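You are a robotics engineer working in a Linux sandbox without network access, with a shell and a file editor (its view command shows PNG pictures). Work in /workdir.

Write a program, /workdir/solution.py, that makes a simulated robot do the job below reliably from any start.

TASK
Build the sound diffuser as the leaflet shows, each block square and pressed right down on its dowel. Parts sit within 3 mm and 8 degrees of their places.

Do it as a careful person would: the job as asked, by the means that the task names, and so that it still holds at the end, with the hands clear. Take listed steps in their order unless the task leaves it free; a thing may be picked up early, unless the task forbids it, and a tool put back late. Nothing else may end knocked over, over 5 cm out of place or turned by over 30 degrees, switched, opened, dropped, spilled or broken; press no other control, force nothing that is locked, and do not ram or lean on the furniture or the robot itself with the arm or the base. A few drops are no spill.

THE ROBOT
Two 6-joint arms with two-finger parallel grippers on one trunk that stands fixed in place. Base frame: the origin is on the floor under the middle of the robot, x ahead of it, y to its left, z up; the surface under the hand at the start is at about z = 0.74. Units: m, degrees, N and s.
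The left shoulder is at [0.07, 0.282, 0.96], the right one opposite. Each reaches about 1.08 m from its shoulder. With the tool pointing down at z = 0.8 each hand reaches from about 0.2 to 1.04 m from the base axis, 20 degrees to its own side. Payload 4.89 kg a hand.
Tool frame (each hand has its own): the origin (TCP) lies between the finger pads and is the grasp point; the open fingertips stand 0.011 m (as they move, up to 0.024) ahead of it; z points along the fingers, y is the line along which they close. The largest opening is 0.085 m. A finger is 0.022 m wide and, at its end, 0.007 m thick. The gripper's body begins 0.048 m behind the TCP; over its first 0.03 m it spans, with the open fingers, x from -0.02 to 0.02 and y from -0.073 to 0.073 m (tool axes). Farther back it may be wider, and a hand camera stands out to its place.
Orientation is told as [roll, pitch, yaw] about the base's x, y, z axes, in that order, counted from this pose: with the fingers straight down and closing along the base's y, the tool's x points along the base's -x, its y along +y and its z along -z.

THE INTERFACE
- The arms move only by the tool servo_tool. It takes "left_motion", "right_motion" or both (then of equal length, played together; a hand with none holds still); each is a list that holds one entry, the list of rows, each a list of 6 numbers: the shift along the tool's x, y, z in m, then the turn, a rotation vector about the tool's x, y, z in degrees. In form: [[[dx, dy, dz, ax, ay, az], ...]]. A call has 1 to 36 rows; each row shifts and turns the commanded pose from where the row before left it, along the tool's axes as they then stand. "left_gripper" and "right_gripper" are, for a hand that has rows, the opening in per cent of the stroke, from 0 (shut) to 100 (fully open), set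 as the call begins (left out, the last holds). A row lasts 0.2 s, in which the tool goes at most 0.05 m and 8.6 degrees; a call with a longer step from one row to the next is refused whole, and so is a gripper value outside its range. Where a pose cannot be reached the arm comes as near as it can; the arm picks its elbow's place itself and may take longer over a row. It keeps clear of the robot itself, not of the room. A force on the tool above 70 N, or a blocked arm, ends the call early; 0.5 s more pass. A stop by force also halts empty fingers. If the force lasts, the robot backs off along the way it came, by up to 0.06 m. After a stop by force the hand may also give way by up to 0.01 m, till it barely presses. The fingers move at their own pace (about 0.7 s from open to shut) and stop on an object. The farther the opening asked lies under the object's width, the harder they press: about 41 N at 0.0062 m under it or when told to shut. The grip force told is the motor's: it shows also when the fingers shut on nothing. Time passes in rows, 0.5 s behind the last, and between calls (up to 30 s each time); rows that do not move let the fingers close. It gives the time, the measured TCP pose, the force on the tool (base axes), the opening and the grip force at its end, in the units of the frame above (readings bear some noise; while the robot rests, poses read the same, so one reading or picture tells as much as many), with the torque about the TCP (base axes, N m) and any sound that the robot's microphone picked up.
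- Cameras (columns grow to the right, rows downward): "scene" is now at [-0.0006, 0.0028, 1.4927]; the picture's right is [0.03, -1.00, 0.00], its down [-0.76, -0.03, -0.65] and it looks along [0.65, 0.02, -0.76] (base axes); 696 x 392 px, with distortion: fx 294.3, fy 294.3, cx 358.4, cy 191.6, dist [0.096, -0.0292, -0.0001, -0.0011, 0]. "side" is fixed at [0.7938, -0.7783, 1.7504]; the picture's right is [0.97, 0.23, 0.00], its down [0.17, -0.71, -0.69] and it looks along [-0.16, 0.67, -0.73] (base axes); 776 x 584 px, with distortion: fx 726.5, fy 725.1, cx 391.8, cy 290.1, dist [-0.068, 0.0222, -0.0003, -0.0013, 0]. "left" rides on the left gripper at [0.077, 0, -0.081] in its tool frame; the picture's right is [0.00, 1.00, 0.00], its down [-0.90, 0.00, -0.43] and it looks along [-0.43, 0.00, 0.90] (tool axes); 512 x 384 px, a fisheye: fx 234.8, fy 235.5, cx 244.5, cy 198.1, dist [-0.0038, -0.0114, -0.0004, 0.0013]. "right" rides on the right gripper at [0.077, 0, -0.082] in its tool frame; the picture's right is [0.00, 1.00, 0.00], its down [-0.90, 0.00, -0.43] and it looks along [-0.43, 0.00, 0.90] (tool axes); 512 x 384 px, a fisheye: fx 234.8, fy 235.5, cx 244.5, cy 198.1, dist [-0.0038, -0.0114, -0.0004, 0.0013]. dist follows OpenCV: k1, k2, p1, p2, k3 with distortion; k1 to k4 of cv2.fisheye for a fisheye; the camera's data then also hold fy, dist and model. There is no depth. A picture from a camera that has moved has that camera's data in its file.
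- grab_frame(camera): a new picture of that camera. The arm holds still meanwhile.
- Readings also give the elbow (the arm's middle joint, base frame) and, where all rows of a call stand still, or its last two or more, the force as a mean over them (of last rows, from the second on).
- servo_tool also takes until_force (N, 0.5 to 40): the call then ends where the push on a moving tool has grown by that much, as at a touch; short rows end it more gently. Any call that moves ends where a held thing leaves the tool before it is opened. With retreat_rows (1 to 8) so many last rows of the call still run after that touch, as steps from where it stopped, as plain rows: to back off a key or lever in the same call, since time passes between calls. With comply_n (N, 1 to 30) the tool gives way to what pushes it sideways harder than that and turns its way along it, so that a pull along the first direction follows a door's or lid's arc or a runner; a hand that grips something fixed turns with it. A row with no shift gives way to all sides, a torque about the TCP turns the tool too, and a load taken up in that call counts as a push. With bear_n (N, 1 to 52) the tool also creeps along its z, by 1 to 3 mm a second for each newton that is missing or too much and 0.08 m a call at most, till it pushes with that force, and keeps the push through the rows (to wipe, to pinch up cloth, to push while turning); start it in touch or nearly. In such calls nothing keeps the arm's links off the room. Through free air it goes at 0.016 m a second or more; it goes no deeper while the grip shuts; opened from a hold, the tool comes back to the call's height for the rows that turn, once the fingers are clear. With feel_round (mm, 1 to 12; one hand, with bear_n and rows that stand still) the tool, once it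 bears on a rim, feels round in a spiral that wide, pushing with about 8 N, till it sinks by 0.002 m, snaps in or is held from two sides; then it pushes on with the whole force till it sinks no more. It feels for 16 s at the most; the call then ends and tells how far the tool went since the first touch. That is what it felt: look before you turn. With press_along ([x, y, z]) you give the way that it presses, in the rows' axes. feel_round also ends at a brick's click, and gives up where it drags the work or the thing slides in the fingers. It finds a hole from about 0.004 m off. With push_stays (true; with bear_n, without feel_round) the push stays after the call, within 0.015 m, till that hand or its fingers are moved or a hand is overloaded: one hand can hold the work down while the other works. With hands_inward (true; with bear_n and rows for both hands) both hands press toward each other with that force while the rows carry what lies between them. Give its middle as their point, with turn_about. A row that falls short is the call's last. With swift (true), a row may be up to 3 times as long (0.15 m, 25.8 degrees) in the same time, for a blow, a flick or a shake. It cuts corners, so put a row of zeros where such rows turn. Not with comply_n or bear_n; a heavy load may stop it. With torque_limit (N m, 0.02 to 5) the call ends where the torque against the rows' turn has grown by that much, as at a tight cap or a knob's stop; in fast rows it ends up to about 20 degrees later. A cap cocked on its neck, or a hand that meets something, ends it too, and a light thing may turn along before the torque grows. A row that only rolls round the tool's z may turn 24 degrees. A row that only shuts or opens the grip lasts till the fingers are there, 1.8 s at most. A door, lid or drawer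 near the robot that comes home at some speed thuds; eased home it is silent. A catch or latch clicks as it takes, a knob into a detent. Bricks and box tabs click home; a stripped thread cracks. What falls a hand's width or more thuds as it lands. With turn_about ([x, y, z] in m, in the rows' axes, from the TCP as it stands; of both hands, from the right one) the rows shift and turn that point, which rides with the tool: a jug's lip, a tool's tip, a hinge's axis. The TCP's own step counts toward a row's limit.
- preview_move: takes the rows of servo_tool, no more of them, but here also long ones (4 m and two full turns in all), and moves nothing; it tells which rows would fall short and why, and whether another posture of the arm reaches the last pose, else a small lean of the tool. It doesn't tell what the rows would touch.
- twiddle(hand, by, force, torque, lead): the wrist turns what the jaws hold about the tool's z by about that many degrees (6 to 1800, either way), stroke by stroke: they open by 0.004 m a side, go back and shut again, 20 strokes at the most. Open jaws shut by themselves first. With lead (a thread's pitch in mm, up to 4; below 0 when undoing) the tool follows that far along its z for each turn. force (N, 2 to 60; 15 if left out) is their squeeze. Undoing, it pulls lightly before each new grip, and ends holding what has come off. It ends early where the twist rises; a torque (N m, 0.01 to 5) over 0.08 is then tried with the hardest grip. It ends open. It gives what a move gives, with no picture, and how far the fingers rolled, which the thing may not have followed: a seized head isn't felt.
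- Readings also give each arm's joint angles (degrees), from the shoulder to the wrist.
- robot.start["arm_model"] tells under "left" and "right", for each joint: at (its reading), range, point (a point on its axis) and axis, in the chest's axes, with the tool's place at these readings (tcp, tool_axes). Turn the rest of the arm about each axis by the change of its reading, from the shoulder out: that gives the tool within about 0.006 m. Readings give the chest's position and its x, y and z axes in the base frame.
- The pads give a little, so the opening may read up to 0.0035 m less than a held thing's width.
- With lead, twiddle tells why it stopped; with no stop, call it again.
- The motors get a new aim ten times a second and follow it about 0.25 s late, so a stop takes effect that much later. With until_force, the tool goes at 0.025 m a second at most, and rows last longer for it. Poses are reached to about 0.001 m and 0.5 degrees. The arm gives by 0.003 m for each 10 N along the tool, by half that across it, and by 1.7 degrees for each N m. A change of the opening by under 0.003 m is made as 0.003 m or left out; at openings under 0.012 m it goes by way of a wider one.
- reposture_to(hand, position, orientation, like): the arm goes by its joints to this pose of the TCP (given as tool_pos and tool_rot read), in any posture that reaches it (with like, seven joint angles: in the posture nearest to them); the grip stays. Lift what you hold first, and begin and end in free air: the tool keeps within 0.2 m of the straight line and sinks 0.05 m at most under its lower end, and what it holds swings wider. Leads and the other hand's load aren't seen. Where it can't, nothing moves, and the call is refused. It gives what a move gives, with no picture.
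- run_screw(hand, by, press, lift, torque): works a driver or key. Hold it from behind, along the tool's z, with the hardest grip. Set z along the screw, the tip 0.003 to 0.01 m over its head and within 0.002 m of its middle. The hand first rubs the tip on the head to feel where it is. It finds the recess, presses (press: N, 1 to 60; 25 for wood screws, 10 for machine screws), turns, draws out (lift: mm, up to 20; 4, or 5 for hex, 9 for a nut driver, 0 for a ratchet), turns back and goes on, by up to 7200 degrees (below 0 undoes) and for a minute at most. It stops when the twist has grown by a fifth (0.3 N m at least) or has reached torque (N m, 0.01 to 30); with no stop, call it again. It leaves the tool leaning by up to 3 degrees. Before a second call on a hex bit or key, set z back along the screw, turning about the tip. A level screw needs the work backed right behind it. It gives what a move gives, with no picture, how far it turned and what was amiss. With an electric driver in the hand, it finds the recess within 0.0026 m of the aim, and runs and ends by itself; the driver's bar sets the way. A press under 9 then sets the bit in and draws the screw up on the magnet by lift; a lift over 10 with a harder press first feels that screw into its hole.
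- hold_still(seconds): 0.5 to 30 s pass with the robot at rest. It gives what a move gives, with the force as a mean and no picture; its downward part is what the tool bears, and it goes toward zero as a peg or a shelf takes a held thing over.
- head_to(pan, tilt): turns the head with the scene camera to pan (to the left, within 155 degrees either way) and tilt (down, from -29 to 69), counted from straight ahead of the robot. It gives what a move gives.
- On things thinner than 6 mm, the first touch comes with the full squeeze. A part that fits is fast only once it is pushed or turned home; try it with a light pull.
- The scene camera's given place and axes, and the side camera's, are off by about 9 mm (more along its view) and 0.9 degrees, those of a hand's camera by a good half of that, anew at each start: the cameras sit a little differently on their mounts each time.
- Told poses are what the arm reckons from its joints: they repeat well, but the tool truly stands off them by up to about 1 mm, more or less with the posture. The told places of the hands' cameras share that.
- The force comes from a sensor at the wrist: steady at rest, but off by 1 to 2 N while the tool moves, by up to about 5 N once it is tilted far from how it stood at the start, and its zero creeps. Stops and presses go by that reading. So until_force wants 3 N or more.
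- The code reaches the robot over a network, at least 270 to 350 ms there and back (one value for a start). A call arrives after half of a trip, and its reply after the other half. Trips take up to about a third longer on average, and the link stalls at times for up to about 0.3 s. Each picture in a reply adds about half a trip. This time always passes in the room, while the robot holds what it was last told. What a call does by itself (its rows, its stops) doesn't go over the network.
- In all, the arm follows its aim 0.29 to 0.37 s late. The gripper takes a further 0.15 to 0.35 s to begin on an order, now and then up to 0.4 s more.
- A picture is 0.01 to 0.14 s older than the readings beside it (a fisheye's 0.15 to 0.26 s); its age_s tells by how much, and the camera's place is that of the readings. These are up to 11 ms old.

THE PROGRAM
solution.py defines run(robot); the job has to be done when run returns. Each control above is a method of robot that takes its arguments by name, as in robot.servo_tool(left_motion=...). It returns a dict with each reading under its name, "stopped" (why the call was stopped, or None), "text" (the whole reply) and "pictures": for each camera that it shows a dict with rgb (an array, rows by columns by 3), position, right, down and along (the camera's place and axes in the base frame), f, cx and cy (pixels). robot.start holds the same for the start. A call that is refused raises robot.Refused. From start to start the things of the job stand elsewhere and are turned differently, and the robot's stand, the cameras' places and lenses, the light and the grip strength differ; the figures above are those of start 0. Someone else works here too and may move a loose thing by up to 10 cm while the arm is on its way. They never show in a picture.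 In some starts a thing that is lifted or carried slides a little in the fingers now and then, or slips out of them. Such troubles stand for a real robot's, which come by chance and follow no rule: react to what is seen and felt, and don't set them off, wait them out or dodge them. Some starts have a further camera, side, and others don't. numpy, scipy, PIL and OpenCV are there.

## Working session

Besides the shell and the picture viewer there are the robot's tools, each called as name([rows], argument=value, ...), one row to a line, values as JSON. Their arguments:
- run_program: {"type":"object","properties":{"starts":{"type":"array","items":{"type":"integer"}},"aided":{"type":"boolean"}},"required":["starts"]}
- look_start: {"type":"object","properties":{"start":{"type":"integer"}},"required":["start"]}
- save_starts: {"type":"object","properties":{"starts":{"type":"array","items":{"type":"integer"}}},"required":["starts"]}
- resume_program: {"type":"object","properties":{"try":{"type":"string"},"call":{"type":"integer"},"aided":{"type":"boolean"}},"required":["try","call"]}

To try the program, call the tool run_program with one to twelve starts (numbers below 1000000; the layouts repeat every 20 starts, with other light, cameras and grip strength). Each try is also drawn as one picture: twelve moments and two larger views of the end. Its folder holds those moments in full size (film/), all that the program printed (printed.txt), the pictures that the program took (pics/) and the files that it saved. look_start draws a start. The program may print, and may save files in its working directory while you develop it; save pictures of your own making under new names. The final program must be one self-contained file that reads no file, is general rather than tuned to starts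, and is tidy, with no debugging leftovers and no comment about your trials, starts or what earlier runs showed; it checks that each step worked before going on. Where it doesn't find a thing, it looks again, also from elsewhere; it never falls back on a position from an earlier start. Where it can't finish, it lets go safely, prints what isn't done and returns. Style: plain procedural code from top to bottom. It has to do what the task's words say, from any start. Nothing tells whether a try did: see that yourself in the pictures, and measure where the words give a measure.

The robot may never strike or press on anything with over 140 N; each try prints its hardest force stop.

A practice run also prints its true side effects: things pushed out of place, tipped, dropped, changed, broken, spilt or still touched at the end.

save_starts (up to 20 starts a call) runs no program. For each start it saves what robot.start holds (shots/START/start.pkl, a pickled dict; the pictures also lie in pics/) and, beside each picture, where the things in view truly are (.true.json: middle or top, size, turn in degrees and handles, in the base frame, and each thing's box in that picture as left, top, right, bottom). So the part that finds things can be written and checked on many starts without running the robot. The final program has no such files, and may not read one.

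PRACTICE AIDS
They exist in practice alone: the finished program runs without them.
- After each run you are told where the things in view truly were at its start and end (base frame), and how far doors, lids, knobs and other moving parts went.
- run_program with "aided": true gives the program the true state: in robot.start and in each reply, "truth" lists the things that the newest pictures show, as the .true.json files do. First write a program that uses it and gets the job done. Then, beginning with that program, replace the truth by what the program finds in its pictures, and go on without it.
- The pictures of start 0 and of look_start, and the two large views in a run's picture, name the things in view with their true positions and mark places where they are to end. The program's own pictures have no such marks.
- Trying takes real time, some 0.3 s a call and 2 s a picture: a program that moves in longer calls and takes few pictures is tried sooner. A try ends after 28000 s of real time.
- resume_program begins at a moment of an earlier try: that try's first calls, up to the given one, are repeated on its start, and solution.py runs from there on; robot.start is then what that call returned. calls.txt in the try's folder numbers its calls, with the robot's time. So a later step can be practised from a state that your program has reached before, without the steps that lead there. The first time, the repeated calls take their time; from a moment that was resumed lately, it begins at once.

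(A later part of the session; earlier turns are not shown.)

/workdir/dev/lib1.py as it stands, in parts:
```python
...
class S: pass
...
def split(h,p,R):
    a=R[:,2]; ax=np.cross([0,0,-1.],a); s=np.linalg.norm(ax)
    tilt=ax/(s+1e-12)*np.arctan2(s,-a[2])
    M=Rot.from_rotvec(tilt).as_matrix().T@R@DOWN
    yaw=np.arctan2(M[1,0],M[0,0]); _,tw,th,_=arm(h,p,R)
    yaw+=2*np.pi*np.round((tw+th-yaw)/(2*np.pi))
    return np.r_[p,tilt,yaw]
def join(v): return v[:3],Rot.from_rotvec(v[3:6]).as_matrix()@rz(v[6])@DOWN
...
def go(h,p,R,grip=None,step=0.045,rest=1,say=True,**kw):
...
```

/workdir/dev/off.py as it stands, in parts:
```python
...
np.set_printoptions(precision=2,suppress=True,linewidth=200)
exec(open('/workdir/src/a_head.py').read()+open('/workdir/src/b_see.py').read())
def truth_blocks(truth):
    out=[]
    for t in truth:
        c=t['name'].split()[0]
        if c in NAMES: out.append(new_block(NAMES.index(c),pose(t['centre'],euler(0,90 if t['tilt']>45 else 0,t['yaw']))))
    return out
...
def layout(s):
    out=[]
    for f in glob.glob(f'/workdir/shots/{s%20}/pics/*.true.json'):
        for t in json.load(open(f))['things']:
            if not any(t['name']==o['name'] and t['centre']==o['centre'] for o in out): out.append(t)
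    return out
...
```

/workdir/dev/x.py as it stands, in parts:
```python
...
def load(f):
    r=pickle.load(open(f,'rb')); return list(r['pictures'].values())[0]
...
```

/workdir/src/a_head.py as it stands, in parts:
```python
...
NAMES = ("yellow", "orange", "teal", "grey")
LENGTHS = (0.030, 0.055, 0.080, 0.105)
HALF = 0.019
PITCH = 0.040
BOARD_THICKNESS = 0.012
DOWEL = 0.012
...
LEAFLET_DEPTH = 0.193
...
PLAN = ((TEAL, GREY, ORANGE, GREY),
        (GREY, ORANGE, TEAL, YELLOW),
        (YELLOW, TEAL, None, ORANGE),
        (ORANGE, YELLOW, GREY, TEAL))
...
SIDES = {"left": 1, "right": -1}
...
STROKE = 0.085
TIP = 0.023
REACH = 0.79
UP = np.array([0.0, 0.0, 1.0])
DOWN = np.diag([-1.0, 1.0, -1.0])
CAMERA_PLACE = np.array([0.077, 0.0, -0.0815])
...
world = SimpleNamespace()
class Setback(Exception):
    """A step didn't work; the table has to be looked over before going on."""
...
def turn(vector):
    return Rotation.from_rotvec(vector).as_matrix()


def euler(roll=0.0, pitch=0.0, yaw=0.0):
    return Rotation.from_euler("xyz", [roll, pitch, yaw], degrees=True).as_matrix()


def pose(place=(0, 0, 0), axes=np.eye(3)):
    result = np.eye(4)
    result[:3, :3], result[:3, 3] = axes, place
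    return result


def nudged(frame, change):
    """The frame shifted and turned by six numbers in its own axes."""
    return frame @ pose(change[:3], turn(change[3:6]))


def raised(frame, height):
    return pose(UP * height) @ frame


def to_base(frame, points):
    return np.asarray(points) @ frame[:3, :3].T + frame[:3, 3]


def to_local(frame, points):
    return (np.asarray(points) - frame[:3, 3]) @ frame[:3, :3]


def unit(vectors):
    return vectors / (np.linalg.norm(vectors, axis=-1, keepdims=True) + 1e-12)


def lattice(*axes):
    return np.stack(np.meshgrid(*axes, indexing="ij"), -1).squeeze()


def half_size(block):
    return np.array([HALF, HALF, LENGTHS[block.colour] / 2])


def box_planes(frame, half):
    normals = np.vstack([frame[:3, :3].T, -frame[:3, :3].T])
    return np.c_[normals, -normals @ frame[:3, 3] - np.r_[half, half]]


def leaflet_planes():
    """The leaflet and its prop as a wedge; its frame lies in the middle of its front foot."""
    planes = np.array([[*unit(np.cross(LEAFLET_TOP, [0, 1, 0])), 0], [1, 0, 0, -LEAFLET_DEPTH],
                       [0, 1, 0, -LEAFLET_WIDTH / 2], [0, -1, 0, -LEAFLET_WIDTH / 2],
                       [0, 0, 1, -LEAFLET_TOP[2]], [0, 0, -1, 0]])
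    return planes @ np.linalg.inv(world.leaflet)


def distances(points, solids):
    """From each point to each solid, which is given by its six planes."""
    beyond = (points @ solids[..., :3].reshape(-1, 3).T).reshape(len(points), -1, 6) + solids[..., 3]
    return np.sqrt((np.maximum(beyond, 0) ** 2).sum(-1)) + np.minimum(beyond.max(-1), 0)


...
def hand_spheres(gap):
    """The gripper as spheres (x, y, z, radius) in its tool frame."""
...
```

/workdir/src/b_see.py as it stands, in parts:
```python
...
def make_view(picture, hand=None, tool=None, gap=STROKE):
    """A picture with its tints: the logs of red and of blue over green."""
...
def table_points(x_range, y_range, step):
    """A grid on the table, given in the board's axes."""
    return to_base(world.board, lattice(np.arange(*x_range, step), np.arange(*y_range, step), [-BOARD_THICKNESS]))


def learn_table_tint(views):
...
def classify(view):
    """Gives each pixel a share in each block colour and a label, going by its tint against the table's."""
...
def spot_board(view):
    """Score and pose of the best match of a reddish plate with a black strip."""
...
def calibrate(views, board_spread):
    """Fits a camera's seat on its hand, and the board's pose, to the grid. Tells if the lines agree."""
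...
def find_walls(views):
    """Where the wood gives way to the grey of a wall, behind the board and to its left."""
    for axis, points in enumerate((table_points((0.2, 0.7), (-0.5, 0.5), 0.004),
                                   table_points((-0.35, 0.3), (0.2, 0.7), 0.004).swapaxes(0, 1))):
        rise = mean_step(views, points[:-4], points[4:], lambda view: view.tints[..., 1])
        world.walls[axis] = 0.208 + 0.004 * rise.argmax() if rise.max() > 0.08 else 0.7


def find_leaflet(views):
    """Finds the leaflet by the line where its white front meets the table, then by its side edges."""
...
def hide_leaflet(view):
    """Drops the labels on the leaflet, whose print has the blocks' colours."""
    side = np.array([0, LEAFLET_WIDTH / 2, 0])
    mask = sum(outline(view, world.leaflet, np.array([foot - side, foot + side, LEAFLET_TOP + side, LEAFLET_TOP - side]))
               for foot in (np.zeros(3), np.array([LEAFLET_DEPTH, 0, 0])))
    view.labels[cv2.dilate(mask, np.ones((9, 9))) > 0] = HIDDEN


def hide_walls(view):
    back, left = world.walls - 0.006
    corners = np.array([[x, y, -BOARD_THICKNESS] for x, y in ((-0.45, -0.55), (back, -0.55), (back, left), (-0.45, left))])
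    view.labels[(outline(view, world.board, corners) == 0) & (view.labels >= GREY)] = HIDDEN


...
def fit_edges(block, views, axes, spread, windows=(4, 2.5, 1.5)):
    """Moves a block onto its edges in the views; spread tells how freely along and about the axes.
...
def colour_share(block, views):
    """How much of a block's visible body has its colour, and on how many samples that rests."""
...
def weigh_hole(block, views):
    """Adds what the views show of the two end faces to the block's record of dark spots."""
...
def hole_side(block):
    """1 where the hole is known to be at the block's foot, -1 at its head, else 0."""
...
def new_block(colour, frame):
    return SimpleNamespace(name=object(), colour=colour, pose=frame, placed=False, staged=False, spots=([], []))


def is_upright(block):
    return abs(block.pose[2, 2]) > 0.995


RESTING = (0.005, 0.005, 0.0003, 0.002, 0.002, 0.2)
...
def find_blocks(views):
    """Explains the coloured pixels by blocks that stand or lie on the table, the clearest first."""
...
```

```bash
cd /workdir; python - <<'EOF'
exec(open('/workdir/dev/off.py').read())
for s in range(20):
    print(s,[(t['name'][:5],t['centre'],t['yaw'],t['tilt'],t['foot_top_z']) for t in layout(s) if 'block' in t['name'] and (t['tilt'] not in (0,90) or t['foot_top_z'][0]!=0.74)])
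for s in (8,15):
    sh=pickle.load(open(f'runs/003_start{s}/shots.pkl','rb'))
    print([(t['centre'],t['yaw'],t['tilt'],t['foot_top_z']) for t in sh[-1]['truth'] if 'teal' in t['name']])
    print([(t['centre'],t['yaw'],t['tilt'],t['foot_top_z']) for t in layout(s) if 'teal' in t['name']])
EOF
```

```text
0 []
1 []
2 []
3 []
4 []
5 []
6 []
7 []
8 []
9 []
10 []
11 []
12 []
13 []
14 []
15 []
16 []
17 []
18 []
19 []
[([0.768, 0.332, 0.759], -33.0, 90, [0.74, 0.778]), ([0.738, -0.268, 0.759], -4.0, 90, [0.74, 0.778]), ([0.67, 0.259, 0.78], -79.0, 0, [0.74, 0.82]), ([0.641, -0.032, 0.761], -105.0, 90, [0.74, 0.782])]
[([0.768, 0.332, 0.759], -33.0, 90, [0.74, 0.778]), ([0.738, -0.268, 0.759], -4.0, 90, [0.74, 0.778]), ([0.67, 0.259, 0.78], -79.0, 0, [0.74, 0.82]), ([0.641, -0.032, 0.761], -105.0, 90, [0.74, 0.782])]
[([0.914, 0.375, 0.759], -100.0, 90, [0.74, 0.778]), ([0.925, -0.224, 0.759], -56.0, 90, [0.74, 0.778]), ([0.758, 0.244, 0.78], -84.0, 0, [0.74, 0.82]), ([0.728, -0.051, 0.759], 36.0, 90, [0.74, 0.778])]
[([0.914, 0.375, 0.759], -100.0, 90, [0.74, 0.778]), ([0.925, -0.224, 0.759], -56.0, 90, [0.74, 0.778]), ([0.758, 0.244, 0.78], -84.0, 0, [0.74, 0.82]), ([0.728, -0.051, 0.759], 36.0, 90, [0.74, 0.778])]
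```

```bash
cd /workdir; cat > src/c_move.py <<'EOF'

# ---------------------------------------------------------------- the arms

def tool_pose(hand):
    return pose(world.reading[hand + "_tool_pos"], euler(*world.reading[hand + "_tool_rot"]) @ DOWN)


def finger_gap(hand):
    return world.reading[hand + "_finger_gap"]


def shoulder(hand):
    return np.array([0.06, 0.42 * SIDES[hand], 0.96])


def posture(hand, tool):
    """How the arm stands for a tool pose: its stretch, its heading, its last joint and its wrist as spheres."""
    wrist = tool[:3, 3] - 0.242 * tool[:3, 2]
    x, y, _ = wrist - shoulder(hand)
    heading = np.arctan2(y, x) + SIDES[hand] * np.arcsin(min(1, 0.134 / np.hypot(x, y)))
    across = np.array([-np.sin(heading), np.cos(heading), 0])
    link = unit(np.cross(tool[:3, 2], across))
    second = wrist - 0.1 * link
    first = second + SIDES[hand] * 0.127 * across
    twist = np.arctan2(np.cross(link, tool[:3, 0]) @ tool[:3, 2], -link @ tool[:3, 0])
    spheres = np.c_[[wrist, (wrist + second) / 2, second, (second + first) / 2, first], [0.06, 0.05, 0.06, 0.05, 0.06]]
    return np.linalg.norm(first - shoulder(hand)), heading, twist, spheres


def in_reach(hand, tool):
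    stretch, _, twist, _ = posture(hand, tool)
    return 0.3 < stretch < REACH and abs(twist) < np.radians(170)


def coordinates(hand, tool):
    """Place, lean and yaw of the tool, with the yaw counted the way the last joint has to go."""
    axis = np.cross(-UP, tool[:3, 2])
    lean = unit(axis) * np.arctan2(np.linalg.norm(axis), -tool[2, 2])
    rest = turn(-lean) @ tool[:3, :3] @ DOWN
    yaw = np.arctan2(rest[1, 0], rest[0, 0])
    _, heading, twist, _ = posture(hand, tool)
    return np.r_[tool[:3, 3], lean, yaw + 2 * np.pi * np.round((heading + twist - yaw) / (2 * np.pi))]


def between(hand, start, goal, step):
    """The poses from start to goal, at most step and 8 degrees apart."""
    a, b = coordinates(hand, start), coordinates(hand, goal)
    swing = np.degrees(np.linalg.norm(b[3:6] - a[3:6]) + abs(b[6] - a[6]))
    count = int(max(np.linalg.norm(b[:3] - a[:3]) / step, swing / 8)) + 1
    return [pose(v[:3], turn(v[3:6]) @ turn(UP * v[6]) @ DOWN) for v in np.linspace(a, b, count + 1)[1:]]


def obstacles(leave_out=()):
    """The things on and round the table, as solids grown by what isn't known about them."""
    back, left = world.walls
    fixed = (((back + 0.49, 0, 0), (0.5, 2, 2)), ((0, left + 0.49, 0), (2, 0.5, 2)),
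             ((0.2, -1.03, 0), (0.4, 0.5, 0.12)), ((0.6, -1.08, 0), (0.45, 0.5, 0.27)))
    solids = [box_planes(world.board @ pose(middle), half) for middle, half in fixed]
    solids.append(leaflet_planes() - [0, 0, 0, 0.006])
    return np.array(solids + [box_planes(block.pose, half_size(block))
                              for block in world.blocks if block not in leave_out])


def ground():
    """The table, the board, its dowels and its brackets as solids."""
    boxes = (((0, 0, -BOARD_THICKNESS - 0.5), (2, 2, 0.5)), ((-0.006, 0, -0.02), (0.094, 0.088, 0.02)),
             ((0, 0, 0), (0.064, 0.064, DOWEL)), ((0, 0, -0.024), (0.011, 0.11, 0.02)))
    return np.array([box_planes(world.board @ pose(middle), half) for middle, half in boxes])


def clearance(hand, tool, gap, solids, load=None):
    """The least distance from the hand, the wrist and a load (a block, and its pose in the tool frame) to the solids."""
    local = np.vstack([hand_spheres(gap), [*CAMERA_PLACE, 0.03], [0.045, 0, -0.105, 0.025]])
    if load is not None:
        points = lattice(*[np.linspace(-1, 1, n) for n in (3, 3, 5)]).reshape(-1, 3) * half_size(load[0])
        local = np.vstack([local, np.c_[to_base(load[1], points), np.zeros(len(points))]])
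    spheres = np.vstack([np.c_[to_base(tool, local[:, :3]), local[:, 3]], posture(hand, tool)[3]])
    return (distances(spheres[:, :3], solids).min(1) - spheres[:, 3]).min()


def move(hand, way, gap=None, step=0.04, pause=0, **options):
    """Takes the tool through the poses of the way. Tells whether the robot stopped it early."""
    here, rows = tool_pose(hand), [[0.0] * 6] * pause
    for goal in way:
        for there in between(hand, here, goal, step):
            change = np.linalg.inv(here) @ there
            rows.append([*change[:3, 3].tolist(), *Rotation.from_matrix(change[:3, :3]).as_rotvec(degrees=True).tolist()])
            here = there
    rows.append([0.0] * 6)
    if gap is not None:
        options[hand + "_gripper"] = 100 * gap / STROKE
    for first in range(0, len(rows), 36):
        world.reading = world.robot.servo_tool(**{hand + "_motion": [rows[first:first + 36]]}, **options)
        world.sounds += world.reading["text"]
        if world.held is not None:
            if finger_gap(hand) < 0.028:
                raise Setback("a block slipped out of the fingers")
            world.held.pose = tool_pose(hand) @ world.seat
        if world.reading["stopped"]:
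            return True
    return False


def move_freely(hand, way, **options):
    """A move that is to touch nothing and to arrive."""
    if move(hand, way, **options):
        raise Setback("the arm was stopped")
    if np.linalg.norm(tool_pose(hand)[:3, 3] - way[-1][:3, 3]) > 0.015:
        raise Setback("the arm fell short")


def route(hand, start, goal, gap):
    """The shortest of a few up-and-over ways that keeps well clear of things, else the clearest."""
    solids = np.vstack([obstacles([world.held]), ground()])
    load = None if world.held is None else (world.held, world.seat)
    ends = [min(clearance(hand, end, gap, solids, load) - 0.002, 0.025) for end in (start, goal)]
    top = max(start[2, 3], goal[2, 3], 0 if load else world.board[2, 3] + 0.15)
    ways = [[pose(np.r_[end[:2, 3] - pull * unit(end[:2, 3] - shoulder(hand)[:2]), top + lift], end[:3, :3])
             for end, pull in zip((start, goal), pulls)] + [goal]
            for lift, *pulls in sorted(product((0, 0.025, 0.05, 0.08, 0.12, 0.17, 0.23), (0, 0.04, 0.1), (0, 0.04, 0.1)), key=sum)]
    best, fallback = -0.02, None
    for way in ways:
        lack = 0
        for a, b, wanted in zip([start] + way, way, (ends[0], 0.025, ends[1])):
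            for tool in between(hand, a, b, 0.025):
                room = clearance(hand, tool, gap, solids, load)
                if room < min(0.001, *ends) or posture(hand, tool)[0] > max(REACH + 0.005, posture(hand, start)[0]):
                    lack = -1
                lack = min(lack, room - wanted)
                if lack <= best:
                    break
            if lack <= best:
                break
        if lack > best:
            best, fallback = lack, way
        if best == 0:
            break
    if fallback is None:
        raise Setback("no clear way")
    return [tool for tool, last in zip(fallback, [start] + fallback) if tool is goal or abs(tool - last).max() > 0.002]


def park(hand):
    spot = pose(to_base(world.board, (-0.2, 0.22, 0.3)) if hand == "left" else (0.42, -0.42, 1.05), DOWN)
    if np.linalg.norm(tool_pose(hand)[:3, 3] - spot[:3, 3]) > 0.02:
        move_freely(hand, route(hand, tool_pose(hand), spot, finger_gap(hand)))


def travel(hand, goal, gap=None):
    """Takes a hand to a pose in free air, with the other one out of its way."""
    park("right" if hand == "left" else "left")
    move_freely(hand, route(hand, tool_pose(hand), goal, max(gap or 0, finger_gap(hand))), gap=gap)


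def take_picture(hand):
    picture = world.robot.grab_frame(camera=hand)["pictures"][hand]
    return make_view(picture, hand, tool_pose(hand), finger_gap(hand))


def look(hand):
    view = take_picture(hand)
    classify(view)
    hide_leaflet(view)
    hide_walls(view)
    return view


def viewpoint(hand, target, distance, angles):
    """A tool pose that shows the target clear of the fingers, leaning as far as reach and walls ask."""
    sight = CAMERA_PLACE + distance * np.array([-0.225, 0, 0.974])
    solids = np.vstack([obstacles(), ground()])
    for lean, away in product(np.radians(range(0, 46, 6)), (shoulder(hand) - target, [0, -SIDES[hand], 0])):
        axes = turn(lean * unit(np.cross(UP, away))) @ euler(*angles) @ DOWN
        tool = pose(target - axes @ sight, axes)
        if in_reach(hand, tool) and clearance(hand, tool, STROKE, solids) > 0.03:
            return tool
    return None


def visit(hand, stations):
    """Pictures from those stations (x and y from the board's middle, distance, tool angles) that can be reached."""
    views = []
    for x, y, distance, *angles in stations:
        tool = viewpoint(hand, to_base(world.board, (x, y, 0)), distance, angles)
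        if tool is not None:
            travel(hand, tool, STROKE)
            views.append(take_picture(hand))
    return views


# ---------------------------------------------------------------- looking the table over

BOARD_STATIONS = {
    "left": ((0, 0, 0.42, 0, 8, 0), (0, 0, 0.23, 0, 0, -90), (0, 0, 0.23, 0, 0, 0), (0, 0, 0.23, 0, 0, 90),
             (0, 0, 0.25, 0, 28, 0), (0, 0, 0.25, -22, 0, 0)),
    "right": ((0, 0, 0.36, 0, 0, 0), (0, 0, 0.28, 0, 0, 0), (0, 0, 0.28, 0, 0, 80))}
TABLE_STATIONS = {
    "left": ((0.14, 0.28, 0.34, 0, 8, 0), (0.04, 0.36, 0.32, 0, 0, 40), (-0.14, 0.22, 0.34, 0, 0, 0), (-0.12, -0.08, 0.34, 0, 0, 0)),
    "right": ((0.14, -0.28, 0.34, 0, 8, 0), (0.04, -0.36, 0.32, 0, 0, -40), (-0.14, -0.26, 0.34, 0, 0, 0))}


def get_bearings():
    """Finds the board, calibrates both hand cameras on it and finds the leaflet and the walls."""
    pictures = world.robot.start["pictures"]
    views = [make_view(pictures["scene"])] + [make_view(pictures[hand], hand, tool_pose(hand)) for hand in SIDES]
    for pan in (20, -20, 0):
        score, world.board = max(map(spot_board, views), key=lambda match: match[0])
        world.leaflet = world.board @ pose((0.11, 0, -BOARD_THICKNESS))
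        views = visit("left", BOARD_STATIONS["left"]) if score > 0.5 else []
        if len(views) > 3 and calibrate(views, (0.02, 0.02, 0.001, 1e-5, 1e-5, 0.1)):
            break
        world.mounts["left"] = np.zeros(6)
        world.reading = world.robot.head_to(pan=pan, tilt=50)
        views = views[:1] + [make_view(world.robot.grab_frame(camera="scene")["pictures"]["scene"])]
    else:
        raise Setback("the board wasn't found")
    learn_table_tint(views)
    find_surroundings(views)
    world.blocks = unknown_blocks()
    views += visit("left", TABLE_STATIONS["left"])
    rights = visit("right", BOARD_STATIONS["right"])
    if not (rights and calibrate(rights, [1e-5] * 6)):
        world.mounts["right"] = np.zeros(6)
    rights += visit("right", TABLE_STATIONS["right"])
    learn_table_tint(rights)
    return views + rights


def unknown_blocks():
    return [block for block in world.blocks]


def find_surroundings(views):
    for view in views:
        classify(view)
    if not find_leaflet(views):
        raise Setback("the leaflet wasn't found")
    for view in views:
        hide_leaflet(view)
    find_walls(views)
    for view in views:
        hide_walls(view)


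def survey():
    """Looks the whole table over afresh."""
    views = visit("left", BOARD_STATIONS["left"][:1] + TABLE_STATIONS["left"])
    return views + visit("right", BOARD_STATIONS["right"][:1] + TABLE_STATIONS["right"])


def take_stock(views):
    """Finds everything in the views; where a block is missing, looks again from other sides."""
    for yaw in (60, -60, None):
        find_surroundings(views)
        find_blocks(views)
        if yaw is None or not any(map(missing, range(4))):
            return
        views = views + visit("left", [(x, y, 0.3, 0, 0, yaw) for x, y in ((0.18, 0.3), (-0.1, 0.3), (0, 0), (-0.25, 0))])
        views = views + visit("right", [(x, y, 0.3, 0, 0, yaw) for x, y in ((0.18, -0.3), (-0.1, -0.3))])


def check_scene(view):
    for block in world.blocks:
        if block is not world.held and np.linalg.norm(block.pose[:3, 3] - view.tool[:3, 3]) < 0.25:
            share, count = colour_share(block, [view])
            if count > 32 and share < 0.3:
                raise Setback(f"a {NAMES[block.colour]} block isn't where it was")

EOF
cat > src/d_job.py <<'EOF'

# ---------------------------------------------------------------- choosing grips

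def top_of(block):
    return block.pose[2, 3] + abs(block.pose[2, :3]) @ half_size(block)


def hover_over(block, tool):
    return raised(tool, top_of(block) + 0.055 - tool[2, 3])


def grips(block, pitches, rolls=(0,)):
    """Ways to take a block by two of its long faces, as (cost, tool pose)."""
    centre, axis = block.pose[:3, 3], block.pose[:3, 2]
    end = max(LENGTHS[block.colour] / 2 - HALF, 0) if not is_upright(block) else LENGTHS[block.colour] / 2 - HALF
    spots = [(np.sign(axis[2]) * end, 0)] if is_upright(block) else [(0, 0)] + [(s * end, 6) for s in (-1, 1) if end]
    for face, sign, pitch, roll, (along, cost), depth in product((0, 1), (1, -1), pitches, rolls, spots, (0.008, 0)):
        closing = sign * block.pose[:3, face]
        if abs(closing[2]) < 0.75:
            pointing = turn(closing * np.radians(pitch)) @ unit(closing * closing[2] - UP)
            axes = np.array([np.cross(closing, pointing), closing, pointing]).T @ euler(roll=roll)
            tool = pose(centre + along * axis + (depth - TIP) * axes[:, 2], axes)
            yield cost + abs(pitch) / 2 + 3 * abs(roll) + 60 * abs(closing[2]) + 10 * (depth == 0), tool


def seated(block, tool):
    """The block's pose in the tool frame once the fingers have squared it up and centred it."""
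    seat = np.linalg.inv(tool) @ block.pose
    face = seat[:3, np.argmax(abs(seat[1, :3]))]
    swing = np.cross(face * np.sign(face[1]), [0, 1, 0])
    return pose(seat[:3, 3] * [1, 0, 1], turn(unit(swing) * np.arcsin(np.linalg.norm(swing))) @ seat[:3, :3])


def opening_for(hand, block, tool, spare):
    """The widest opening with which the hand can come straight down on the block, or None."""
    hover = hover_over(block, tool)
    if not (in_reach(hand, tool) and in_reach(hand, hover)) or clearance(hand, tool, 2 * HALF, ground()) < 0.0025:
        return None
    solids, itself = obstacles([block]), box_planes(block.pose, half_size(block))[None]
    for gap in (0.060, 0.050):
        if clearance(hand, tool, gap, itself) > 0.002 and all(
                clearance(hand, at, gap, solids) > spare for at in [tool] + between(hand, tool, hover, 0.015)):
            return gap
    return None


def effort(hand, tool):
    return abs(posture(hand, tool)[2]) * 4 + 10 * (hand == "right")


def plan_direct(blocks, spare):
    """A grip from straight above, with the left hand, on one of the blocks that stands on its hole."""
    options = []
    for block in blocks:
        if block.pose[2, 2] > 0.995:
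            for yaw in (0, 90, 180, 270):
                tool = block.pose @ pose(UP * (LENGTHS[block.colour] / 2 - 0.019 + TIP), euler(yaw=yaw) @ DOWN)
                options.append((effort("left", tool) - 50 * block.staged, block, tool))
    for _, block, tool in sorted(options, key=lambda option: option[0]):
        gap = opening_for("left", block, tool, spare)
        if gap:
            return block, tool, gap
    return None


def free_spots(block, hand):
    """Places on the table in front of the board, the roomiest and handiest first."""
    spots = to_base(world.board, lattice([-0.24, -0.31], np.arange(-0.2, 0.21, 0.05), [-BOARD_THICKNESS]).reshape(-1, 3))
    rooms = distances(spots + 0.02 * UP, obstacles([block])).min(1)
    handy = to_base(world.board, (-0.24, 0 if hand == "left" else -0.1, 0))
    costs = 0.25 * np.linalg.norm(spots - handy, axis=1) - np.minimum(rooms, 0.12)
    return [spots[i] for i in np.argsort(costs)[:8] if rooms[i] > 0.05]


def plan_rest(hand, block, seat, aim):
    """A tool pose that sets the block down in a free place: on its "foot", on its "side" or on its "head"."""
    if aim == "side":
        turns = [euler(yaw=yaw) @ euler(pitch=90) @ euler(yaw=spin) for yaw, spin in product((90, -90), range(0, 360, 90))]
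    else:
        turns = [euler(180 * (aim == "head"), 0, yaw) for yaw in range(0, 360, 90)]
    height = HALF if aim == "side" else LENGTHS[block.colour] / 2
    solids = obstacles([block])
    for spot in free_spots(block, hand):
        tools = [pose(spot + UP * height, world.board[:3, :3] @ axes) @ np.linalg.inv(seat) for axes in turns]
        tools = [tool for tool in tools if abs(tool[2, 1]) < 0.2 and tool[2, 2] < (-0.5 if aim == "side" else -0.75)]
        for tool in sorted(tools, key=lambda tool: effort(hand, tool) - 30 * tool[2, 2] ** 2 + 40 * abs(tool[0, 2])):
            back = raised(tool, 0.06)
            if (in_reach(hand, tool) and in_reach(hand, back) and clearance(hand, tool, 2 * HALF, ground()) > 0.0015
                    and min(clearance(hand, at, 0.06, solids, (block, seat)) for at in (tool, back)) > 0.015):
                return tool
    return None


def plan_shift(blocks, spare):
    """A grip that brings one of the blocks to the free table, a step nearer to standing on its hole."""
    options = []
    for block in blocks:
        rise = block.pose[2, 2]
        slight = range(-36, 37, 12)
        if block.staged and abs(rise) < 0.1:
            aims = [("foot", (-55, 55), -100), ("side", slight, 100)]
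        elif rise < -0.7:
            aims = [("side", (-36, 36), 0), ("head", slight, 100)]
        else:
            aims = [("foot" if rise > 0.7 else "side", slight, 0)]
        for (aim, pitches, bonus), hand in product(aims, SIDES):
            options += [(cost + bonus + effort(hand, tool), hand, block, tool, aim)
                        for cost, tool in grips(block, pitches, (0,) if block.staged else (0, -10, 10, -20, 20))]
    for _, hand, block, tool, aim in sorted(options, key=lambda option: option[0]):
        gap = opening_for(hand, block, tool, spare)
        if gap and plan_rest(hand, block, seated(block, tool), aim) is not None:
            return hand, block, tool, gap, aim
    return None


# ---------------------------------------------------------------- handling

def pick(hand, block, tool, gap):
    """Looks at the block once more, then takes and lifts it. Gives up where the look calls for another grip."""
    grip = np.linalg.inv(block.pose) @ tool
    travel(hand, hover_over(block, tool), gap)
    view = look(hand)
    check_scene(view)
    if fit_edges(block, [view], np.eye(3), (0.003, 0.003, 0.0003, 0.002, 0.002, 0.1), (7, 4, 2, 1.5)) < 0.5:
        raise Setback(f"a {NAMES[block.colour]} block doesn't look as it should")
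    weigh_hole(block, [view])
    tool = block.pose @ grip
    if turn_to_hole(block) or not opening_for(hand, block, tool, 0.001):
        return False
    if move(hand, [raised(tool, top_of(block) + TIP + 0.008 - tool[2, 3]), tool], step=0.005, until_force=5):
        raise Setback("the fingers met something on the way down")
    move(hand, [], gap=0)
    if abs(finger_gap(hand) - 2 * HALF) > 0.004:
        raise Setback("the fingers didn't close on the block's faces")
    world.held, world.holder, world.seat = block, hand, seated(block, tool_pose(hand))
    move_freely(hand, [hover_over(block, tool_pose(hand))], step=0.02)
    return True


def turn_to_hole(block):
    """Turns a block's frame end for end where the hole has been seen at its head."""
    if hole_side(block) >= 0:
        return False
    block.pose, block.spots = block.pose @ pose(axes=euler(roll=180)), block.spots[::-1]
    return True


def find_hole(block):
    """Looks straight at the ends of a block that lies on the free table till the hole has been seen."""
    for end in (1, -1):
        outward = end * block.pose[:3, 2]
        yaw = np.degrees(np.arctan2(-outward[1], -outward[0]))
        tool = viewpoint("left", block.pose[:3, 3] + outward * half_size(block)[2], 0.19, (0, -25, yaw))
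        if tool is not None and not hole_side(block):
            travel("left", tool, STROKE)
            view = look("left")
            check_scene(view)
            fit_edges(block, [view], np.eye(3), RESTING, (7, 4, 2, 1.5))
            weigh_hole(block, [view])
    turn_to_hole(block)


def check_hold(hand):
    """Measures how the block sits in the fingers, where it may have slid. Tells whether that came out clearly."""
    block, view, tool = world.held, look(hand), tool_pose(hand)
    believed = block.pose
    best = fit_edges(block, [view], tool[:3, :3], (0.0005, 0.0003, 0.0005, 0.003, 0.005, 0.003), (3, 2, 1.5)), block.pose
    world.dbg = best[0]
    if best[0] < 0.75:
        pads = tool @ pose(UP * 0.014)
        starts = [nudged(pads, np.array([x, 0, z, 0, np.radians(pitch), 0])) @ np.linalg.inv(pads) @ believed
                  for x, z, pitch in product((-0.008, -0.004, 0, 0.004, 0.008), (-0.005, 0, 0.005, 0.01), range(-16, 17, 4))]
        for block.pose in starts:
            mark = fit_edges(block, [view], tool[:3, :3], (0.003, 0.0003, 0.003, 0.003, 0.04, 0.003), (6, 3, 1.5)) - 0.1
            best = max(best, (mark, block.pose), key=lambda fit: fit[0])
    block.pose = best[1]
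    world.seat = np.linalg.inv(tool) @ block.pose
    return best[0] > 0.5


def let_go(hand, gap, retreat):
    block, world.held = world.held, None
    move(hand, [], gap=gap)
    move_freely(hand, [pose(retreat) @ tool_pose(hand)], step=0.02)
    return block


def set_down(hand, aim):
    """Sets the held block down on the free table in front of the board."""
    block = world.held
    for looked in (False, True):
        tool = plan_rest(hand, block, world.seat, aim)
        if tool is None:
            raise Setback("no place to set a block down")
        if not looked:
            travel(hand, raised(tool, 0.03))
            check_hold(hand)
    travel(hand, raised(tool, 0.012))
    if not move(hand, [raised(tool, -0.012)], step=0.0025, until_force=4):
        raise Setback("the table wasn't felt")
    block.pose = pose(np.r_[block.pose[:2, 3], (tool @ world.seat)[2, 3]], (tool @ world.seat)[:3, :3])
    block.staged = True
    let_go(hand, 0.06, hover_over(block, tool)[:3, 3] - tool[:3, 3])


def cell_pose(row, column):
    """Where the block of that cell is to end."""
    return world.board @ pose(((1.5 - row) * PITCH, (1.5 - column) * PITCH, LENGTHS[PLAN[row][column]] / 2))


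def steady(hand, tool):
    for _ in range(3):
        miss = np.linalg.inv(tool) @ tool_pose(hand)
        if np.linalg.norm(miss[:2, 3]) < 0.0004 and abs(miss[:3, :3] - np.eye(3)).max() < 0.005:
            return
        move_freely(hand, [tool], step=0.02)


def insert(cell):
    """Lowers the held block onto its dowel, feeling for the hole, and presses it home. Tells whether it went on."""
    block, home = world.held, cell_pose(*cell)
    home = max((home @ pose(axes=euler(yaw=yaw)) for yaw in (0, 90, 180, 270)),
               key=lambda frame: -(frame @ np.linalg.inv(world.seat))[0, 0])
    rims = [DOWEL] + [LENGTHS[other.colour] for other in world.blocks
                      if other.placed and np.linalg.norm((other.pose - home)[:2, 3]) < 1.6 * PITCH]
    travel("left", raised(home @ np.linalg.inv(world.seat), max(rims) + 0.012))
    if not check_hold("left"):
        return False
    height = max(rims) + 0.004
    for shift in ((0, 0), (1.5, 0), (-1.5, 0), (0, 1.5), (0, -1.5), (3, 0), (-3, 0), (2, 2), (-2, -2), (2, -2), (-2, 2)):
        tool = pose(np.r_[shift, 0] / 1000) @ home @ np.linalg.inv(world.seat)
        steady("left", raised(tool, height))
        slow = {rim + offset for rim in rims for offset in (0.003, 0.001, -0.001, -0.003, -0.005) if rim + offset < height}
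        world.sounds = ""
        move("left", [raised(tool, h) for h in sorted(slow, reverse=True)] + [raised(tool, -0.003)], step=0.005, until_force=7)
        height = tool_pose("left")[2, 3] - tool[2, 3]
        if height < DOWEL - 0.0035:
            break
        height += 0.003
        move_freely("left", [raised(tool_pose("left"), 0.003)])
    else:
        move_freely("left", [raised(tool, max(rims) + 0.012)])
        return False
    move("left", [raised(tool_pose("left"), -0.022)], step=0.0015, until_force=22)
    pressed = "snap" in world.sounds and abs(tool_pose("left")[2, 3] - tool[2, 3]) < 0.002
    block.pose = home
    let_go("left", 0.052, UP * 0.035)
    if not (pressed or press_home(home, LENGTHS[block.colour])):
        raise Setback("a block didn't go home")
    block.pose, block.placed = home, True
    world.open_cells.remove(cell)
    return True


def press_home(home, length):
    """Presses on a block's top with shut fingers and tells whether the top ends at its right height."""
    tool = pose(to_base(home, UP * (length / 2 + 0.024)), world.board[:3, :3] @ DOWN)
    move_freely("left", [raised(tool, 0.025)], gap=0)
    move("left", [], gap=0)
    move("left", [raised(tool, 0.01), raised(tool, -0.018)], step=0.002, until_force=35)
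    height = tool_pose("left")[2, 3] - tool[2, 3]
    move_freely("left", [raised(tool, 0.03)])
    return abs(height) < 0.0025


def advance(cell):
    """Takes the next step toward filling the cell."""
    loose = [block for block in world.blocks if not block.placed]
    blocks = [block for block in loose if block.colour == PLAN[cell[0]][cell[1]]]
    if not blocks:
        raise Setback("no block of the next colour is in sight")
    for block in blocks:
        if block.staged and not is_upright(block) and not hole_side(block):
            find_hole(block)
        turn_to_hole(block)
    for spare in (0.008, 0.003):
        plan = plan_direct(blocks, spare)
        if plan:
            if pick("left", *plan) and not insert(cell):
                set_down("left", "foot")
            return
    neighbours = sorted((other for other in loose if other not in blocks and not other.staged),
                        key=lambda other: min(np.linalg.norm((other.pose - block.pose)[:2, 3]) for block in blocks))
    for choice, spare in product([blocks] + [[other] for other in neighbours[:3]], (0.008, 0.003)):
        plan = plan_shift(choice, spare)
        if plan:
            if pick(*plan[:4]):
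                set_down(plan[0], plan[4])
            return
    raise Setback("no block can be taken")


def free_hands():
    """Lowers and lets go of whatever is held, and lifts the hands off the work."""
    for hand in SIDES:
        holding = world.held is not None and world.holder == hand
        if holding and finger_gap(hand) > 0.028:
            try:
                set_down(hand, "foot" if world.held.pose[2, 2] > 0.7 else "side")
                continue
            except Setback:
                move(hand, [raised(tool_pose(hand), -0.25)], step=0.004, until_force=4)
        if holding:
            world.blocks.remove(world.held)
            world.held = None
        tool = tool_pose(hand)
        if tool[2, 3] < world.board[2, 3] + 0.16:
            move(hand, [], gap=max(0.052, min(finger_gap(hand), STROKE)))
            move(hand, [raised(tool, world.board[2, 3] + 0.16 - tool[2, 3])], step=0.02)


def run(robot):
    vars(world).update(robot=robot, reading=robot.start, sounds="", held=None, blocks=[], tints={},
                       mounts={hand: np.zeros(6) for hand in SIDES}, walls=np.array([0.7, 0.7]))
    world.open_cells = sorted((cell for cell in product(range(4), range(4)) if PLAN[cell[0]][cell[1]] is not None),
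                              key=lambda cell: PLAN[cell[0]][cell[1]])
    take_stock(get_bearings())
    setbacks = 0
    for _ in range(150):
        if not world.open_cells or setbacks > 10:
            break
        try:
            advance(world.open_cells[0])
        except Setback as setback:
            print("Looking again:", setback)
            setbacks += 1
            free_hands()
            take_stock(survey())
    for hand in SIDES:
        park(hand)
    print("Not done:", world.open_cells)
EOF
cat > dev/t3.py <<'EOF'
exec(open('/workdir/dev/off.py').read()); exec(open('/workdir/src/c_move.py').read()+open('/workdir/src/d_job.py').read())
rng=np.random.default_rng(0)
def rpy(t): return Rotation.from_matrix(t[:3,:3]@DOWN).as_euler('xyz',degrees=True).round()
for s in map(int,sys.argv[1].split(',')) if len(sys.argv)>1 else range(20):
    st=pickle.load(open(f'shots/{s}/start.pkl','rb')); world.mounts={h:np.zeros(6) for h in SIDES}
    b=spot_board(make_view(st['pictures']['scene']))[1][:3,3]
    world.board=pose([0.617+0.05*round((b[0]-.617)/.05),0.09+0.05*round((b[1]-.09)/.05),.752]); world.walls=np.array([.376,.496]); world.held=None
    L=layout(s); world.blocks=truth_blocks(L); lf=[t for t in L if 'diffuser leaflet' in t['name']]
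    world.leaflet=pose([*lf[0]['centre'][:2],.74],euler(yaw=lf[0]['yaw']+90))@pose([-LEAFLET_DEPTH/2,0,0]) if lf else world.board@pose([.15,-.02,-.012])
    t0=time.time(); out=[]; 
    vp=[viewpoint(h,to_base(world.board,(x,y,0)),d,a) is not None for S in (BOARD_STATIONS,TABLE_STATIONS) for h in SIDES for x,y,d,*a in S[h]]
    cells=sorted((c for c in product(range(4),range(4)) if PLAN[c[0]][c[1]] is not None),key=lambda c:PLAN[c[0]][c[1]])
    cur={'left':pose(to_base(world.board,(-.2,.22,.3)),DOWN),'right':pose((.42,-.42,1.05),DOWN)}
    def tr(h,goal,gap):
        try: w=route(h,cur[h],goal,gap)
        except Setback: out.append('NOROUTE')
        cur[h]=goal
    for it in range(60):
        if not cells: break
        c=cells[0]; loose=[b for b in world.blocks if not b.placed]; blocks=[b for b in loose if b.colour==PLAN[c[0]][c[1]]]
        plan=plan_direct(blocks,.008); sp=''
        if not plan: plan=plan_direct(blocks,.003); sp='!'
        if plan:
            b,tool,gap=plan; tr('left',hover_over(b,tool),gap); world.held=b; world.seat=seated(b,tool)
            home=max((cell_pose(*c)@pose(axes=euler(yaw=y)) for y in (0,90,180,270)),key=lambda f:-(f@np.linalg.inv(world.seat))[0,0])
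            tr('left',raised(home@np.linalg.inv(world.seat),LENGTHS[b.colour]+.012),.038); world.held=None
            b.pose=home; b.placed=True; cells.pop(0); out.append(NAMES[b.colour][0]+sp+('n' if gap<.055 else '')); continue
        nb=sorted((o for o in loose if o not in blocks and not o.staged),key=lambda o:min(np.linalg.norm((o.pose-b.pose)[:2,3]) for b in blocks))
        for choice,spare in product([blocks]+[[o] for o in nb[:3]],(.008,.003)):
            plan=plan_shift(choice,spare)
            if plan: break
        else: out.append('STUCK '+str([b.pose[:3,3]-world.board[:3,3] for b in blocks])); break
        h,b,tool,gap,aim=plan; seat=seated(b,tool); t2=plan_rest(h,b,seat,aim)
        tr(h,hover_over(b,tool),gap); world.held=b; world.seat=seat; tr(h,raised(t2,.03),.038); world.held=None
        r=rpy(tool)
        if not(b.staged and aim=='foot'): out.append('[%s%s%s %s %d,%d%s]'%('NB ' if choice is not blocks else '',h[0].upper(),'!' if spare<.005 else '',aim[0],r[0],r[1],'n' if gap<.055 else ''))
        else: out.append('^'+h[0])
        b.pose=t2@seat; b.staged=True; cur[h]=hover_over(b,t2)
    print(s,world.board[:2,3],'' if all(vp) else vp,' '.join(out),'%.0fs'%(time.time()-t0),flush=True)
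EOF
export OMP_NUM_THREADS=1 OPENBLAS_NUM_THREADS=1; python dev/t3.py 0,1,2,3,4,5,6,7,8,9 > /tmp/a & python dev/t3.py 10,11,12,13,14,15,16,17,18,19 > /tmp/b; wait; cat /tmp/a /tmp/b
```

```text
0 [0.67 0.09]  y y y o o [L s 0,0] ^r o [L s 0,-12] ^r o t [L s 0,0] ^r t [R s 0,12] ^l t [NB L f 0,0] [NB L f 0,0] [NB L s 0,0] [NB L f 0,0] STUCK [array([0.21, 0.29, 0.01])] 10s
1 [0.62 0.19]  y y!n [R f 0,0] y o o [L s 0,0] ^r o [L s 10,0] ^r o t t t [L s 0,0] ^l ^l ^l ^l ^l ^l ^l ^l ^l ^l ^l ^l ^l ^l ^l ^l ^l ^l ^l ^l ^l ^l ^l ^l ^l ^l ^l ^l ^l ^l ^l ^l ^l ^l ^l ^l ^l ^l ^l ^l ^l ^l ^l ^l 4s
2 [0.72 0.24]  y y [L f -10,0] y o [L s 0,0] ^l o [L s 0,0] ^l o [L s 0,0] ^l o t t [L s 0,0] ^l t [L f 0,-12] t g g [L f 0,-12] g STUCK [array([0.07, 0.07, 0.04])] 5s
3 [0.77 0.19]  y y y! o o o [L s 0,0] ^l o t tn t [R s 0,0] ^l t g g [L f 0,-12] g [L s 10,0n] ^l g 3s
4 [0.72 0.09] [True, True, True, True, True, True, True, True, True, False, True, True, True, True, True, True] y y y o [L s 0,0] ^l o [L s 0,0] ^l o [L s 10,36] ^l o [L s 0,0] ^l t [L s 0,0] ^l t [R f 0,0] t [L s 0,-24] ^l t g g [L f 0,-12] g [L f 0,-12] g 7s
5 [0.67 0.09]  y y y o [L s 0,0] ^r o [L f 0,-12] o [L s 0,24] ^l o t t!n [R s 0,0] ^l t [L f 0,-24] t gn g g g 4s
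6 [0.72 0.09] [True, True, True, True, True, True, True, True, True, False, True, True, True, True, True, True] yn y y o [L s 0,0] ^l o [L s 0,-12] ^l o [L s 0,0] ^l o t t [R f 0,0] t [L s 0,-24] ^l t g [L s 0,0] ^l g [L f 0,-12] g [R f 0,0] g 7s
7 [0.67 0.09]  y y y o! [L s 0,0] ^l o [L s 0,0] ^r o [L f -10,-24n] o t t [L s 0,0] ^r t [R s 0,0] ^l t g g [L f 0,-12] g [R s 0,24] ^l g 6s
8 [0.67 0.09]  y y y o o [L s 0,0] ^l o [L s 0,36] ^r o t [L s 0,0] ^l t [L s 0,12] ^l t [R s 0,0] ^l t g g gn [L f 0,-12] g 5s
9 [0.62 0.09]  y y y o o [L f 0,-12] o [R s 0,0] ^l o t t [L f 0,-12] t [L s 0,12] ^l t gn g g [L s 0,0] ^r g 3s
10 [0.67 0.14]  y y y o o [L s 0,0] ^l o [L s 0,12] ^r o t t [L s 0,-12] ^r t [R s 0,0] ^r t g [L s 0,0] ^l g [L f 0,-12] g [L s 0,12] ^l g 5s
11 [0.67 0.09]  y y y o o! [L s 0,-12] ^l o [L s 0,12n] ^r o t t [R f 0,0] t [L s 0,12] ^r t gn g [L f 0,-12] g [L s 0,0] ^l g 4s
12 [0.62 0.14]  y y y o o [L s 0,0] ^r o [L s 0,-12] ^r o t t [L s 0,0n] ^l t [L s 0,0] ^l t g gn gn g 3s
13 [0.67 0.09]  y y y! o! [L s 0,-12] ^l o [R s 0,0] ^l o [L! s -20,-12] ^l o t t [L s 0,0] ^r t [R f 0,0] t g g g [R s 10,12] ^l g 7s
14 [0.67 0.09]  y y y o on [L s 0,-36n] ^r o [L s 10,0] ^r o t t t [R f 0,0] t g g g g 2s
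15 [0.77 0.09] [True, True, True, True, True, True, True, True, True, False, True, True, True, True, True, True] y y y o o [L f 0,-12] o [R s 0,0] ^l o t [L s 0,0] ^l t [L s 0,0] ^l t [R s 0,0] ^l t g [L s 0,0] ^l g [R f 0,0] g [L s 0,0] ^l g 4s
16 [0.72 0.09] [True, True, True, True, True, True, True, True, True, False, True, True, True, True, True, True] y y y on o o [L f 0,12] o t t [L s 0,0] ^l t [R f 0,0] t g g g [R f 0,0] g 3s
17 [0.67 0.09]  y y y o o [L s 0,0] ^l o [L s 0,-12] ^r o t t [L s 0,0] ^l t [R s 0,0] ^l t g g g g 3s
18 [0.67 0.14]  y y y on o!n [L s 0,0] ^r o [L s 0,-12] ^r o [L s 0,0] ^l t [L s 0,-12n] ^r t [L s 0,12] ^r t [NB L f 0,0] [L! s -20,36] [L s 0,0] [L s 0,0] [L s 0,0] [L s 0,0] [L s 0,0] [L s 0,0] [L s 0,0] [L s 0,0] [L s 0,0] [L s 0,0] [L s 0,0] [L s 0,0] [L s 0,0] [L s 0,0] [L s 0,0] [L s 0,0] [L s 0,0] [L s 0,0] [L s 0,0] [L s 0,0] [L s 0,0] [L s 0,0] [L s 0,0] [L s 0,0] [L s 0,0] [L s 0,0] [L s 0,0] [L s 0,0] [L s 0,0] [L s 0,0] [L s 0,0] [L s 0,0] [L s 0,0] [L s 0,0] [L s 0,0] [L s 0,0] [L s 0,0] [L s 0,0] 10s
19 [0.62 0.19]  y [R f 0,0] ^r ^r ^r ^r ^r ^r ^r ^r ^r ^r ^r ^r ^r ^r ^r ^r ^r ^r ^r ^r ^r ^r ^r ^r ^r ^r ^r ^r ^r ^r ^r ^r ^r ^r ^r ^r ^r ^r ^r ^r ^r ^r ^r ^r ^r ^r ^r ^r ^r ^r ^r ^r ^r ^r ^r ^r ^r ^r 8s
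```

```bash
cd /workdir; python - <<'EOF'
c=open('src/c_move.py').read()
c=c.replace("return 0.3 < stretch < REACH","return 0.22 < stretch < REACH")
open('src/c_move.py','w').write(c)
d=open('src/d_job.py').read()
i=d.index('def free_spots'); j=d.index('def plan_rest')
d=d[:i]+'''def free_spots(block, hand):
    """Places on the table in front of the board, the roomiest and handiest first."""
    spots = table_points((-0.3, -0.19), (-0.25, 0.21), 0.05).reshape(-1, 3)
    rooms = distances(spots + 0.02 * UP, obstacles([block])).min(1)
    handy = to_base(world.board, (-0.25, -0.05 if hand == "left" else -0.1, 0))
    costs = 0.2 * np.linalg.norm(spots - handy, axis=1) - np.minimum(rooms, 0.12)
    costs += [0.05 * sum(np.linalg.norm((spot - used)[:2]) < 0.04 for used in block.rests[:-1]) for spot in spots]
    return [spots[i] for i in np.argsort(costs)
            if rooms[i] > 0.05 and 0.42 < np.linalg.norm((spots[i] - shoulder("left"))[:2]) < 0.78][:8]


'''+d[j:]
d=d.replace('+ 10 * (hand == "right")','+ 25 * (hand == "right")')
d=d.replace('''key=lambda tool: effort(hand, tool) - 30 * tool[2, 2] ** 2 + 40 * abs(tool[0, 2])):''','''key=lambda tool: effort(hand, tool) - 30 * tool[2, 2] ** 2 + 40 * abs(tool[0, 2])
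                           + 5 * abs(hole_side(block)) * (tool @ seat)[1, 2]):''')
d=d.replace("    block.staged = True\n","    block.staged = True\n    block.rests.append(block.pose[:3, 3])\n")
open('src/d_job.py','w').write(d)
b=open('src/b_see.py').read()
b=b.replace("staged=False,","staged=False, rests=[],")
open('src/b_see.py','w').write(b)
t=open('dev/t3.py').read()
t=t.replace("b=spot_board(make_view(st['pictures']['scene']))[1][:3,3]","""world.reading=st; sp=[spot_board(make_view(st['pictures']['scene']))]+[spot_board(make_view(st['pictures'][h],h,tool_pose(h))) for h in SIDES]; b=np.median([x[1][:3,3] for x in sp],axis=0)
    if len(sys.argv)>2: print([(round(float(x[0]),2),x[1][:2,3]) for x in sp])""")
t=t.replace("b.staged=True;","b.staged=True; b.rests.append(b.pose[:3,3]);").replace("range(60)","range(40)")
t=t.replace("break\n        h,b,","""; dbg(blocks[0]); break\n        h,b,""").replace("); ; dbg","); dbg")
t=t.replace("def rpy","""def dbg(b):
    print('leaflet',to_local(world.leaflet,b.pose[:3,3])*1000,b.pose[:3,2])
    r=[]
    for cost,tool in grips(b,range(-48,49,12),(0,-10,10,-20,20)):
        if in_reach('left',tool) and clearance('left',tool,.038,ground())>.0025:
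            S=obstacles([b]); cl=[clearance('left',tool,.05,S[i:i+1]) for i in (1,4)]+[clearance('left',tool,.05,S[5:]),clearance('left',tool,.05,box_planes(b.pose,half_size(b))[None])]
            r.append((min(cl),np.array(cl)*1000,rpy(tool),cost,in_reach('left',hover_over(b,tool))))
    for x in sorted(r,key=lambda x:-x[0])[:8]: print(x[1:])
def rpy""")
open('dev/t3.py','w').write(t)
EOF
export OMP_NUM_THREADS=1 OPENBLAS_NUM_THREADS=1; python dev/t3.py 0,1,2 v > /tmp/a & python dev/t3.py 18,19,13 v > /tmp/b; wait; cat /tmp/a /tmp/b
```

```text
[(1.13, array([0.67, 0.09])), (1.27, array([0.66, 0.08])), (1.17, array([0.67, 0.09]))]
leaflet [ 42.53 265.54  19.  ] [0.97 0.26 0.  ]
(array([23.79,  3.53, 95.11,  1.93]), array([-10., -36.,  15.]), np.float64(64.0), np.True_)
(array([ 13.99,   0.75, 148.61,   2.28]), array([-10., -24.,  15.]), np.float64(58.0), np.True_)
(array([  3.82,   0.13, 176.94,   2.28]), array([-10., -24.,  15.]), np.float64(58.0), np.True_)
(array([  3.78,  -0.53, 198.01,   5.5 ]), array([-0., 12., 15.]), np.float64(22.0), np.False_)
(array([  4.18,  -1.04, 195.53,   5.5 ]), array([-0., 12., 15.]), np.float64(12.0), np.True_)
(array([23.8 , -2.16, 96.6 ,  2.68]), array([-10., -36.,  15.]), np.float64(54.0), np.True_)
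(array([ 13.64,  -2.25, 133.48,   1.9 ]), array([-10., -36.,  15.]), np.float64(64.0), np.True_)
(array([  2.5 ,  -2.25, 167.64,   2.82]), array([-10., -12.,  15.]), np.float64(52.0), np.True_)
0 [0.67 0.09]  y y y o o [L s 0,0] ^l o [L s 0,-12] ^l o t [L s 0,0] ^l t [R s 0,12] ^l t [NB L f 0,0] [NB L f 0,0] [NB L s 0,0] [NB L f 0,0] STUCK [array([0.21, 0.29, 0.01])] 11s
[(1.08, array([0.61, 0.19])), (1.17, array([0.62, 0.18])), (1.27, array([0.62, 0.18]))]
1 [0.62 0.19]  y y y o o [L s 0,0] ^l o [L s 10,0] ^l o t t t [L s 0,0] ^l t g g g g 2s
[(1.04, array([0.72, 0.22])), (1.03, array([0.72, 0.19])), (1.07, array([0.72, 0.18]))]
2 [0.72 0.19]  y y y o [L s 0,0] ^l o [L s 0,0] ^l o [L s 0,0] ^l o t t! [L s 0,12n] ^l t [L f 0,-12] t g g g [L f 0,-12] g 3s
[(1.07, array([0.69, 0.12])), (1.21, array([0.66, 0.1 ])), (1.29, array([0.67, 0.09]))]
18 [0.67 0.09]  y y y on o!n [L s 0,0] ^l o [L s 0,-12] ^l o [L s 0,0] ^l t [L s 0,-12n] ^l t [L s 0,12] ^l t [L s 0,0] ^l t g g g g 5s
[(0.86, array([0.63, 0.18])), (1.16, array([0.62, 0.19])), (1.24, array([0.62, 0.19]))]
19 [0.62 0.19]  y y y o o o [L s 0,0] ^l o t t t [L s 0,0] ^l t g g g [L s 0,12] ^l g 2s
[(0.8, array([0.67, 0.09])), (1.13, array([0.66, 0.1 ])), (1.23, array([0.66, 0.1 ]))]
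13 [0.67 0.09]  y y y! o! [L s 0,-12] ^l o [L s 0,-24] ^l o [L! s -20,-12] ^l o t t [L s 0,0] ^l t [R f 0,0] t g g g [L s 20,0] ^l g 6s
```

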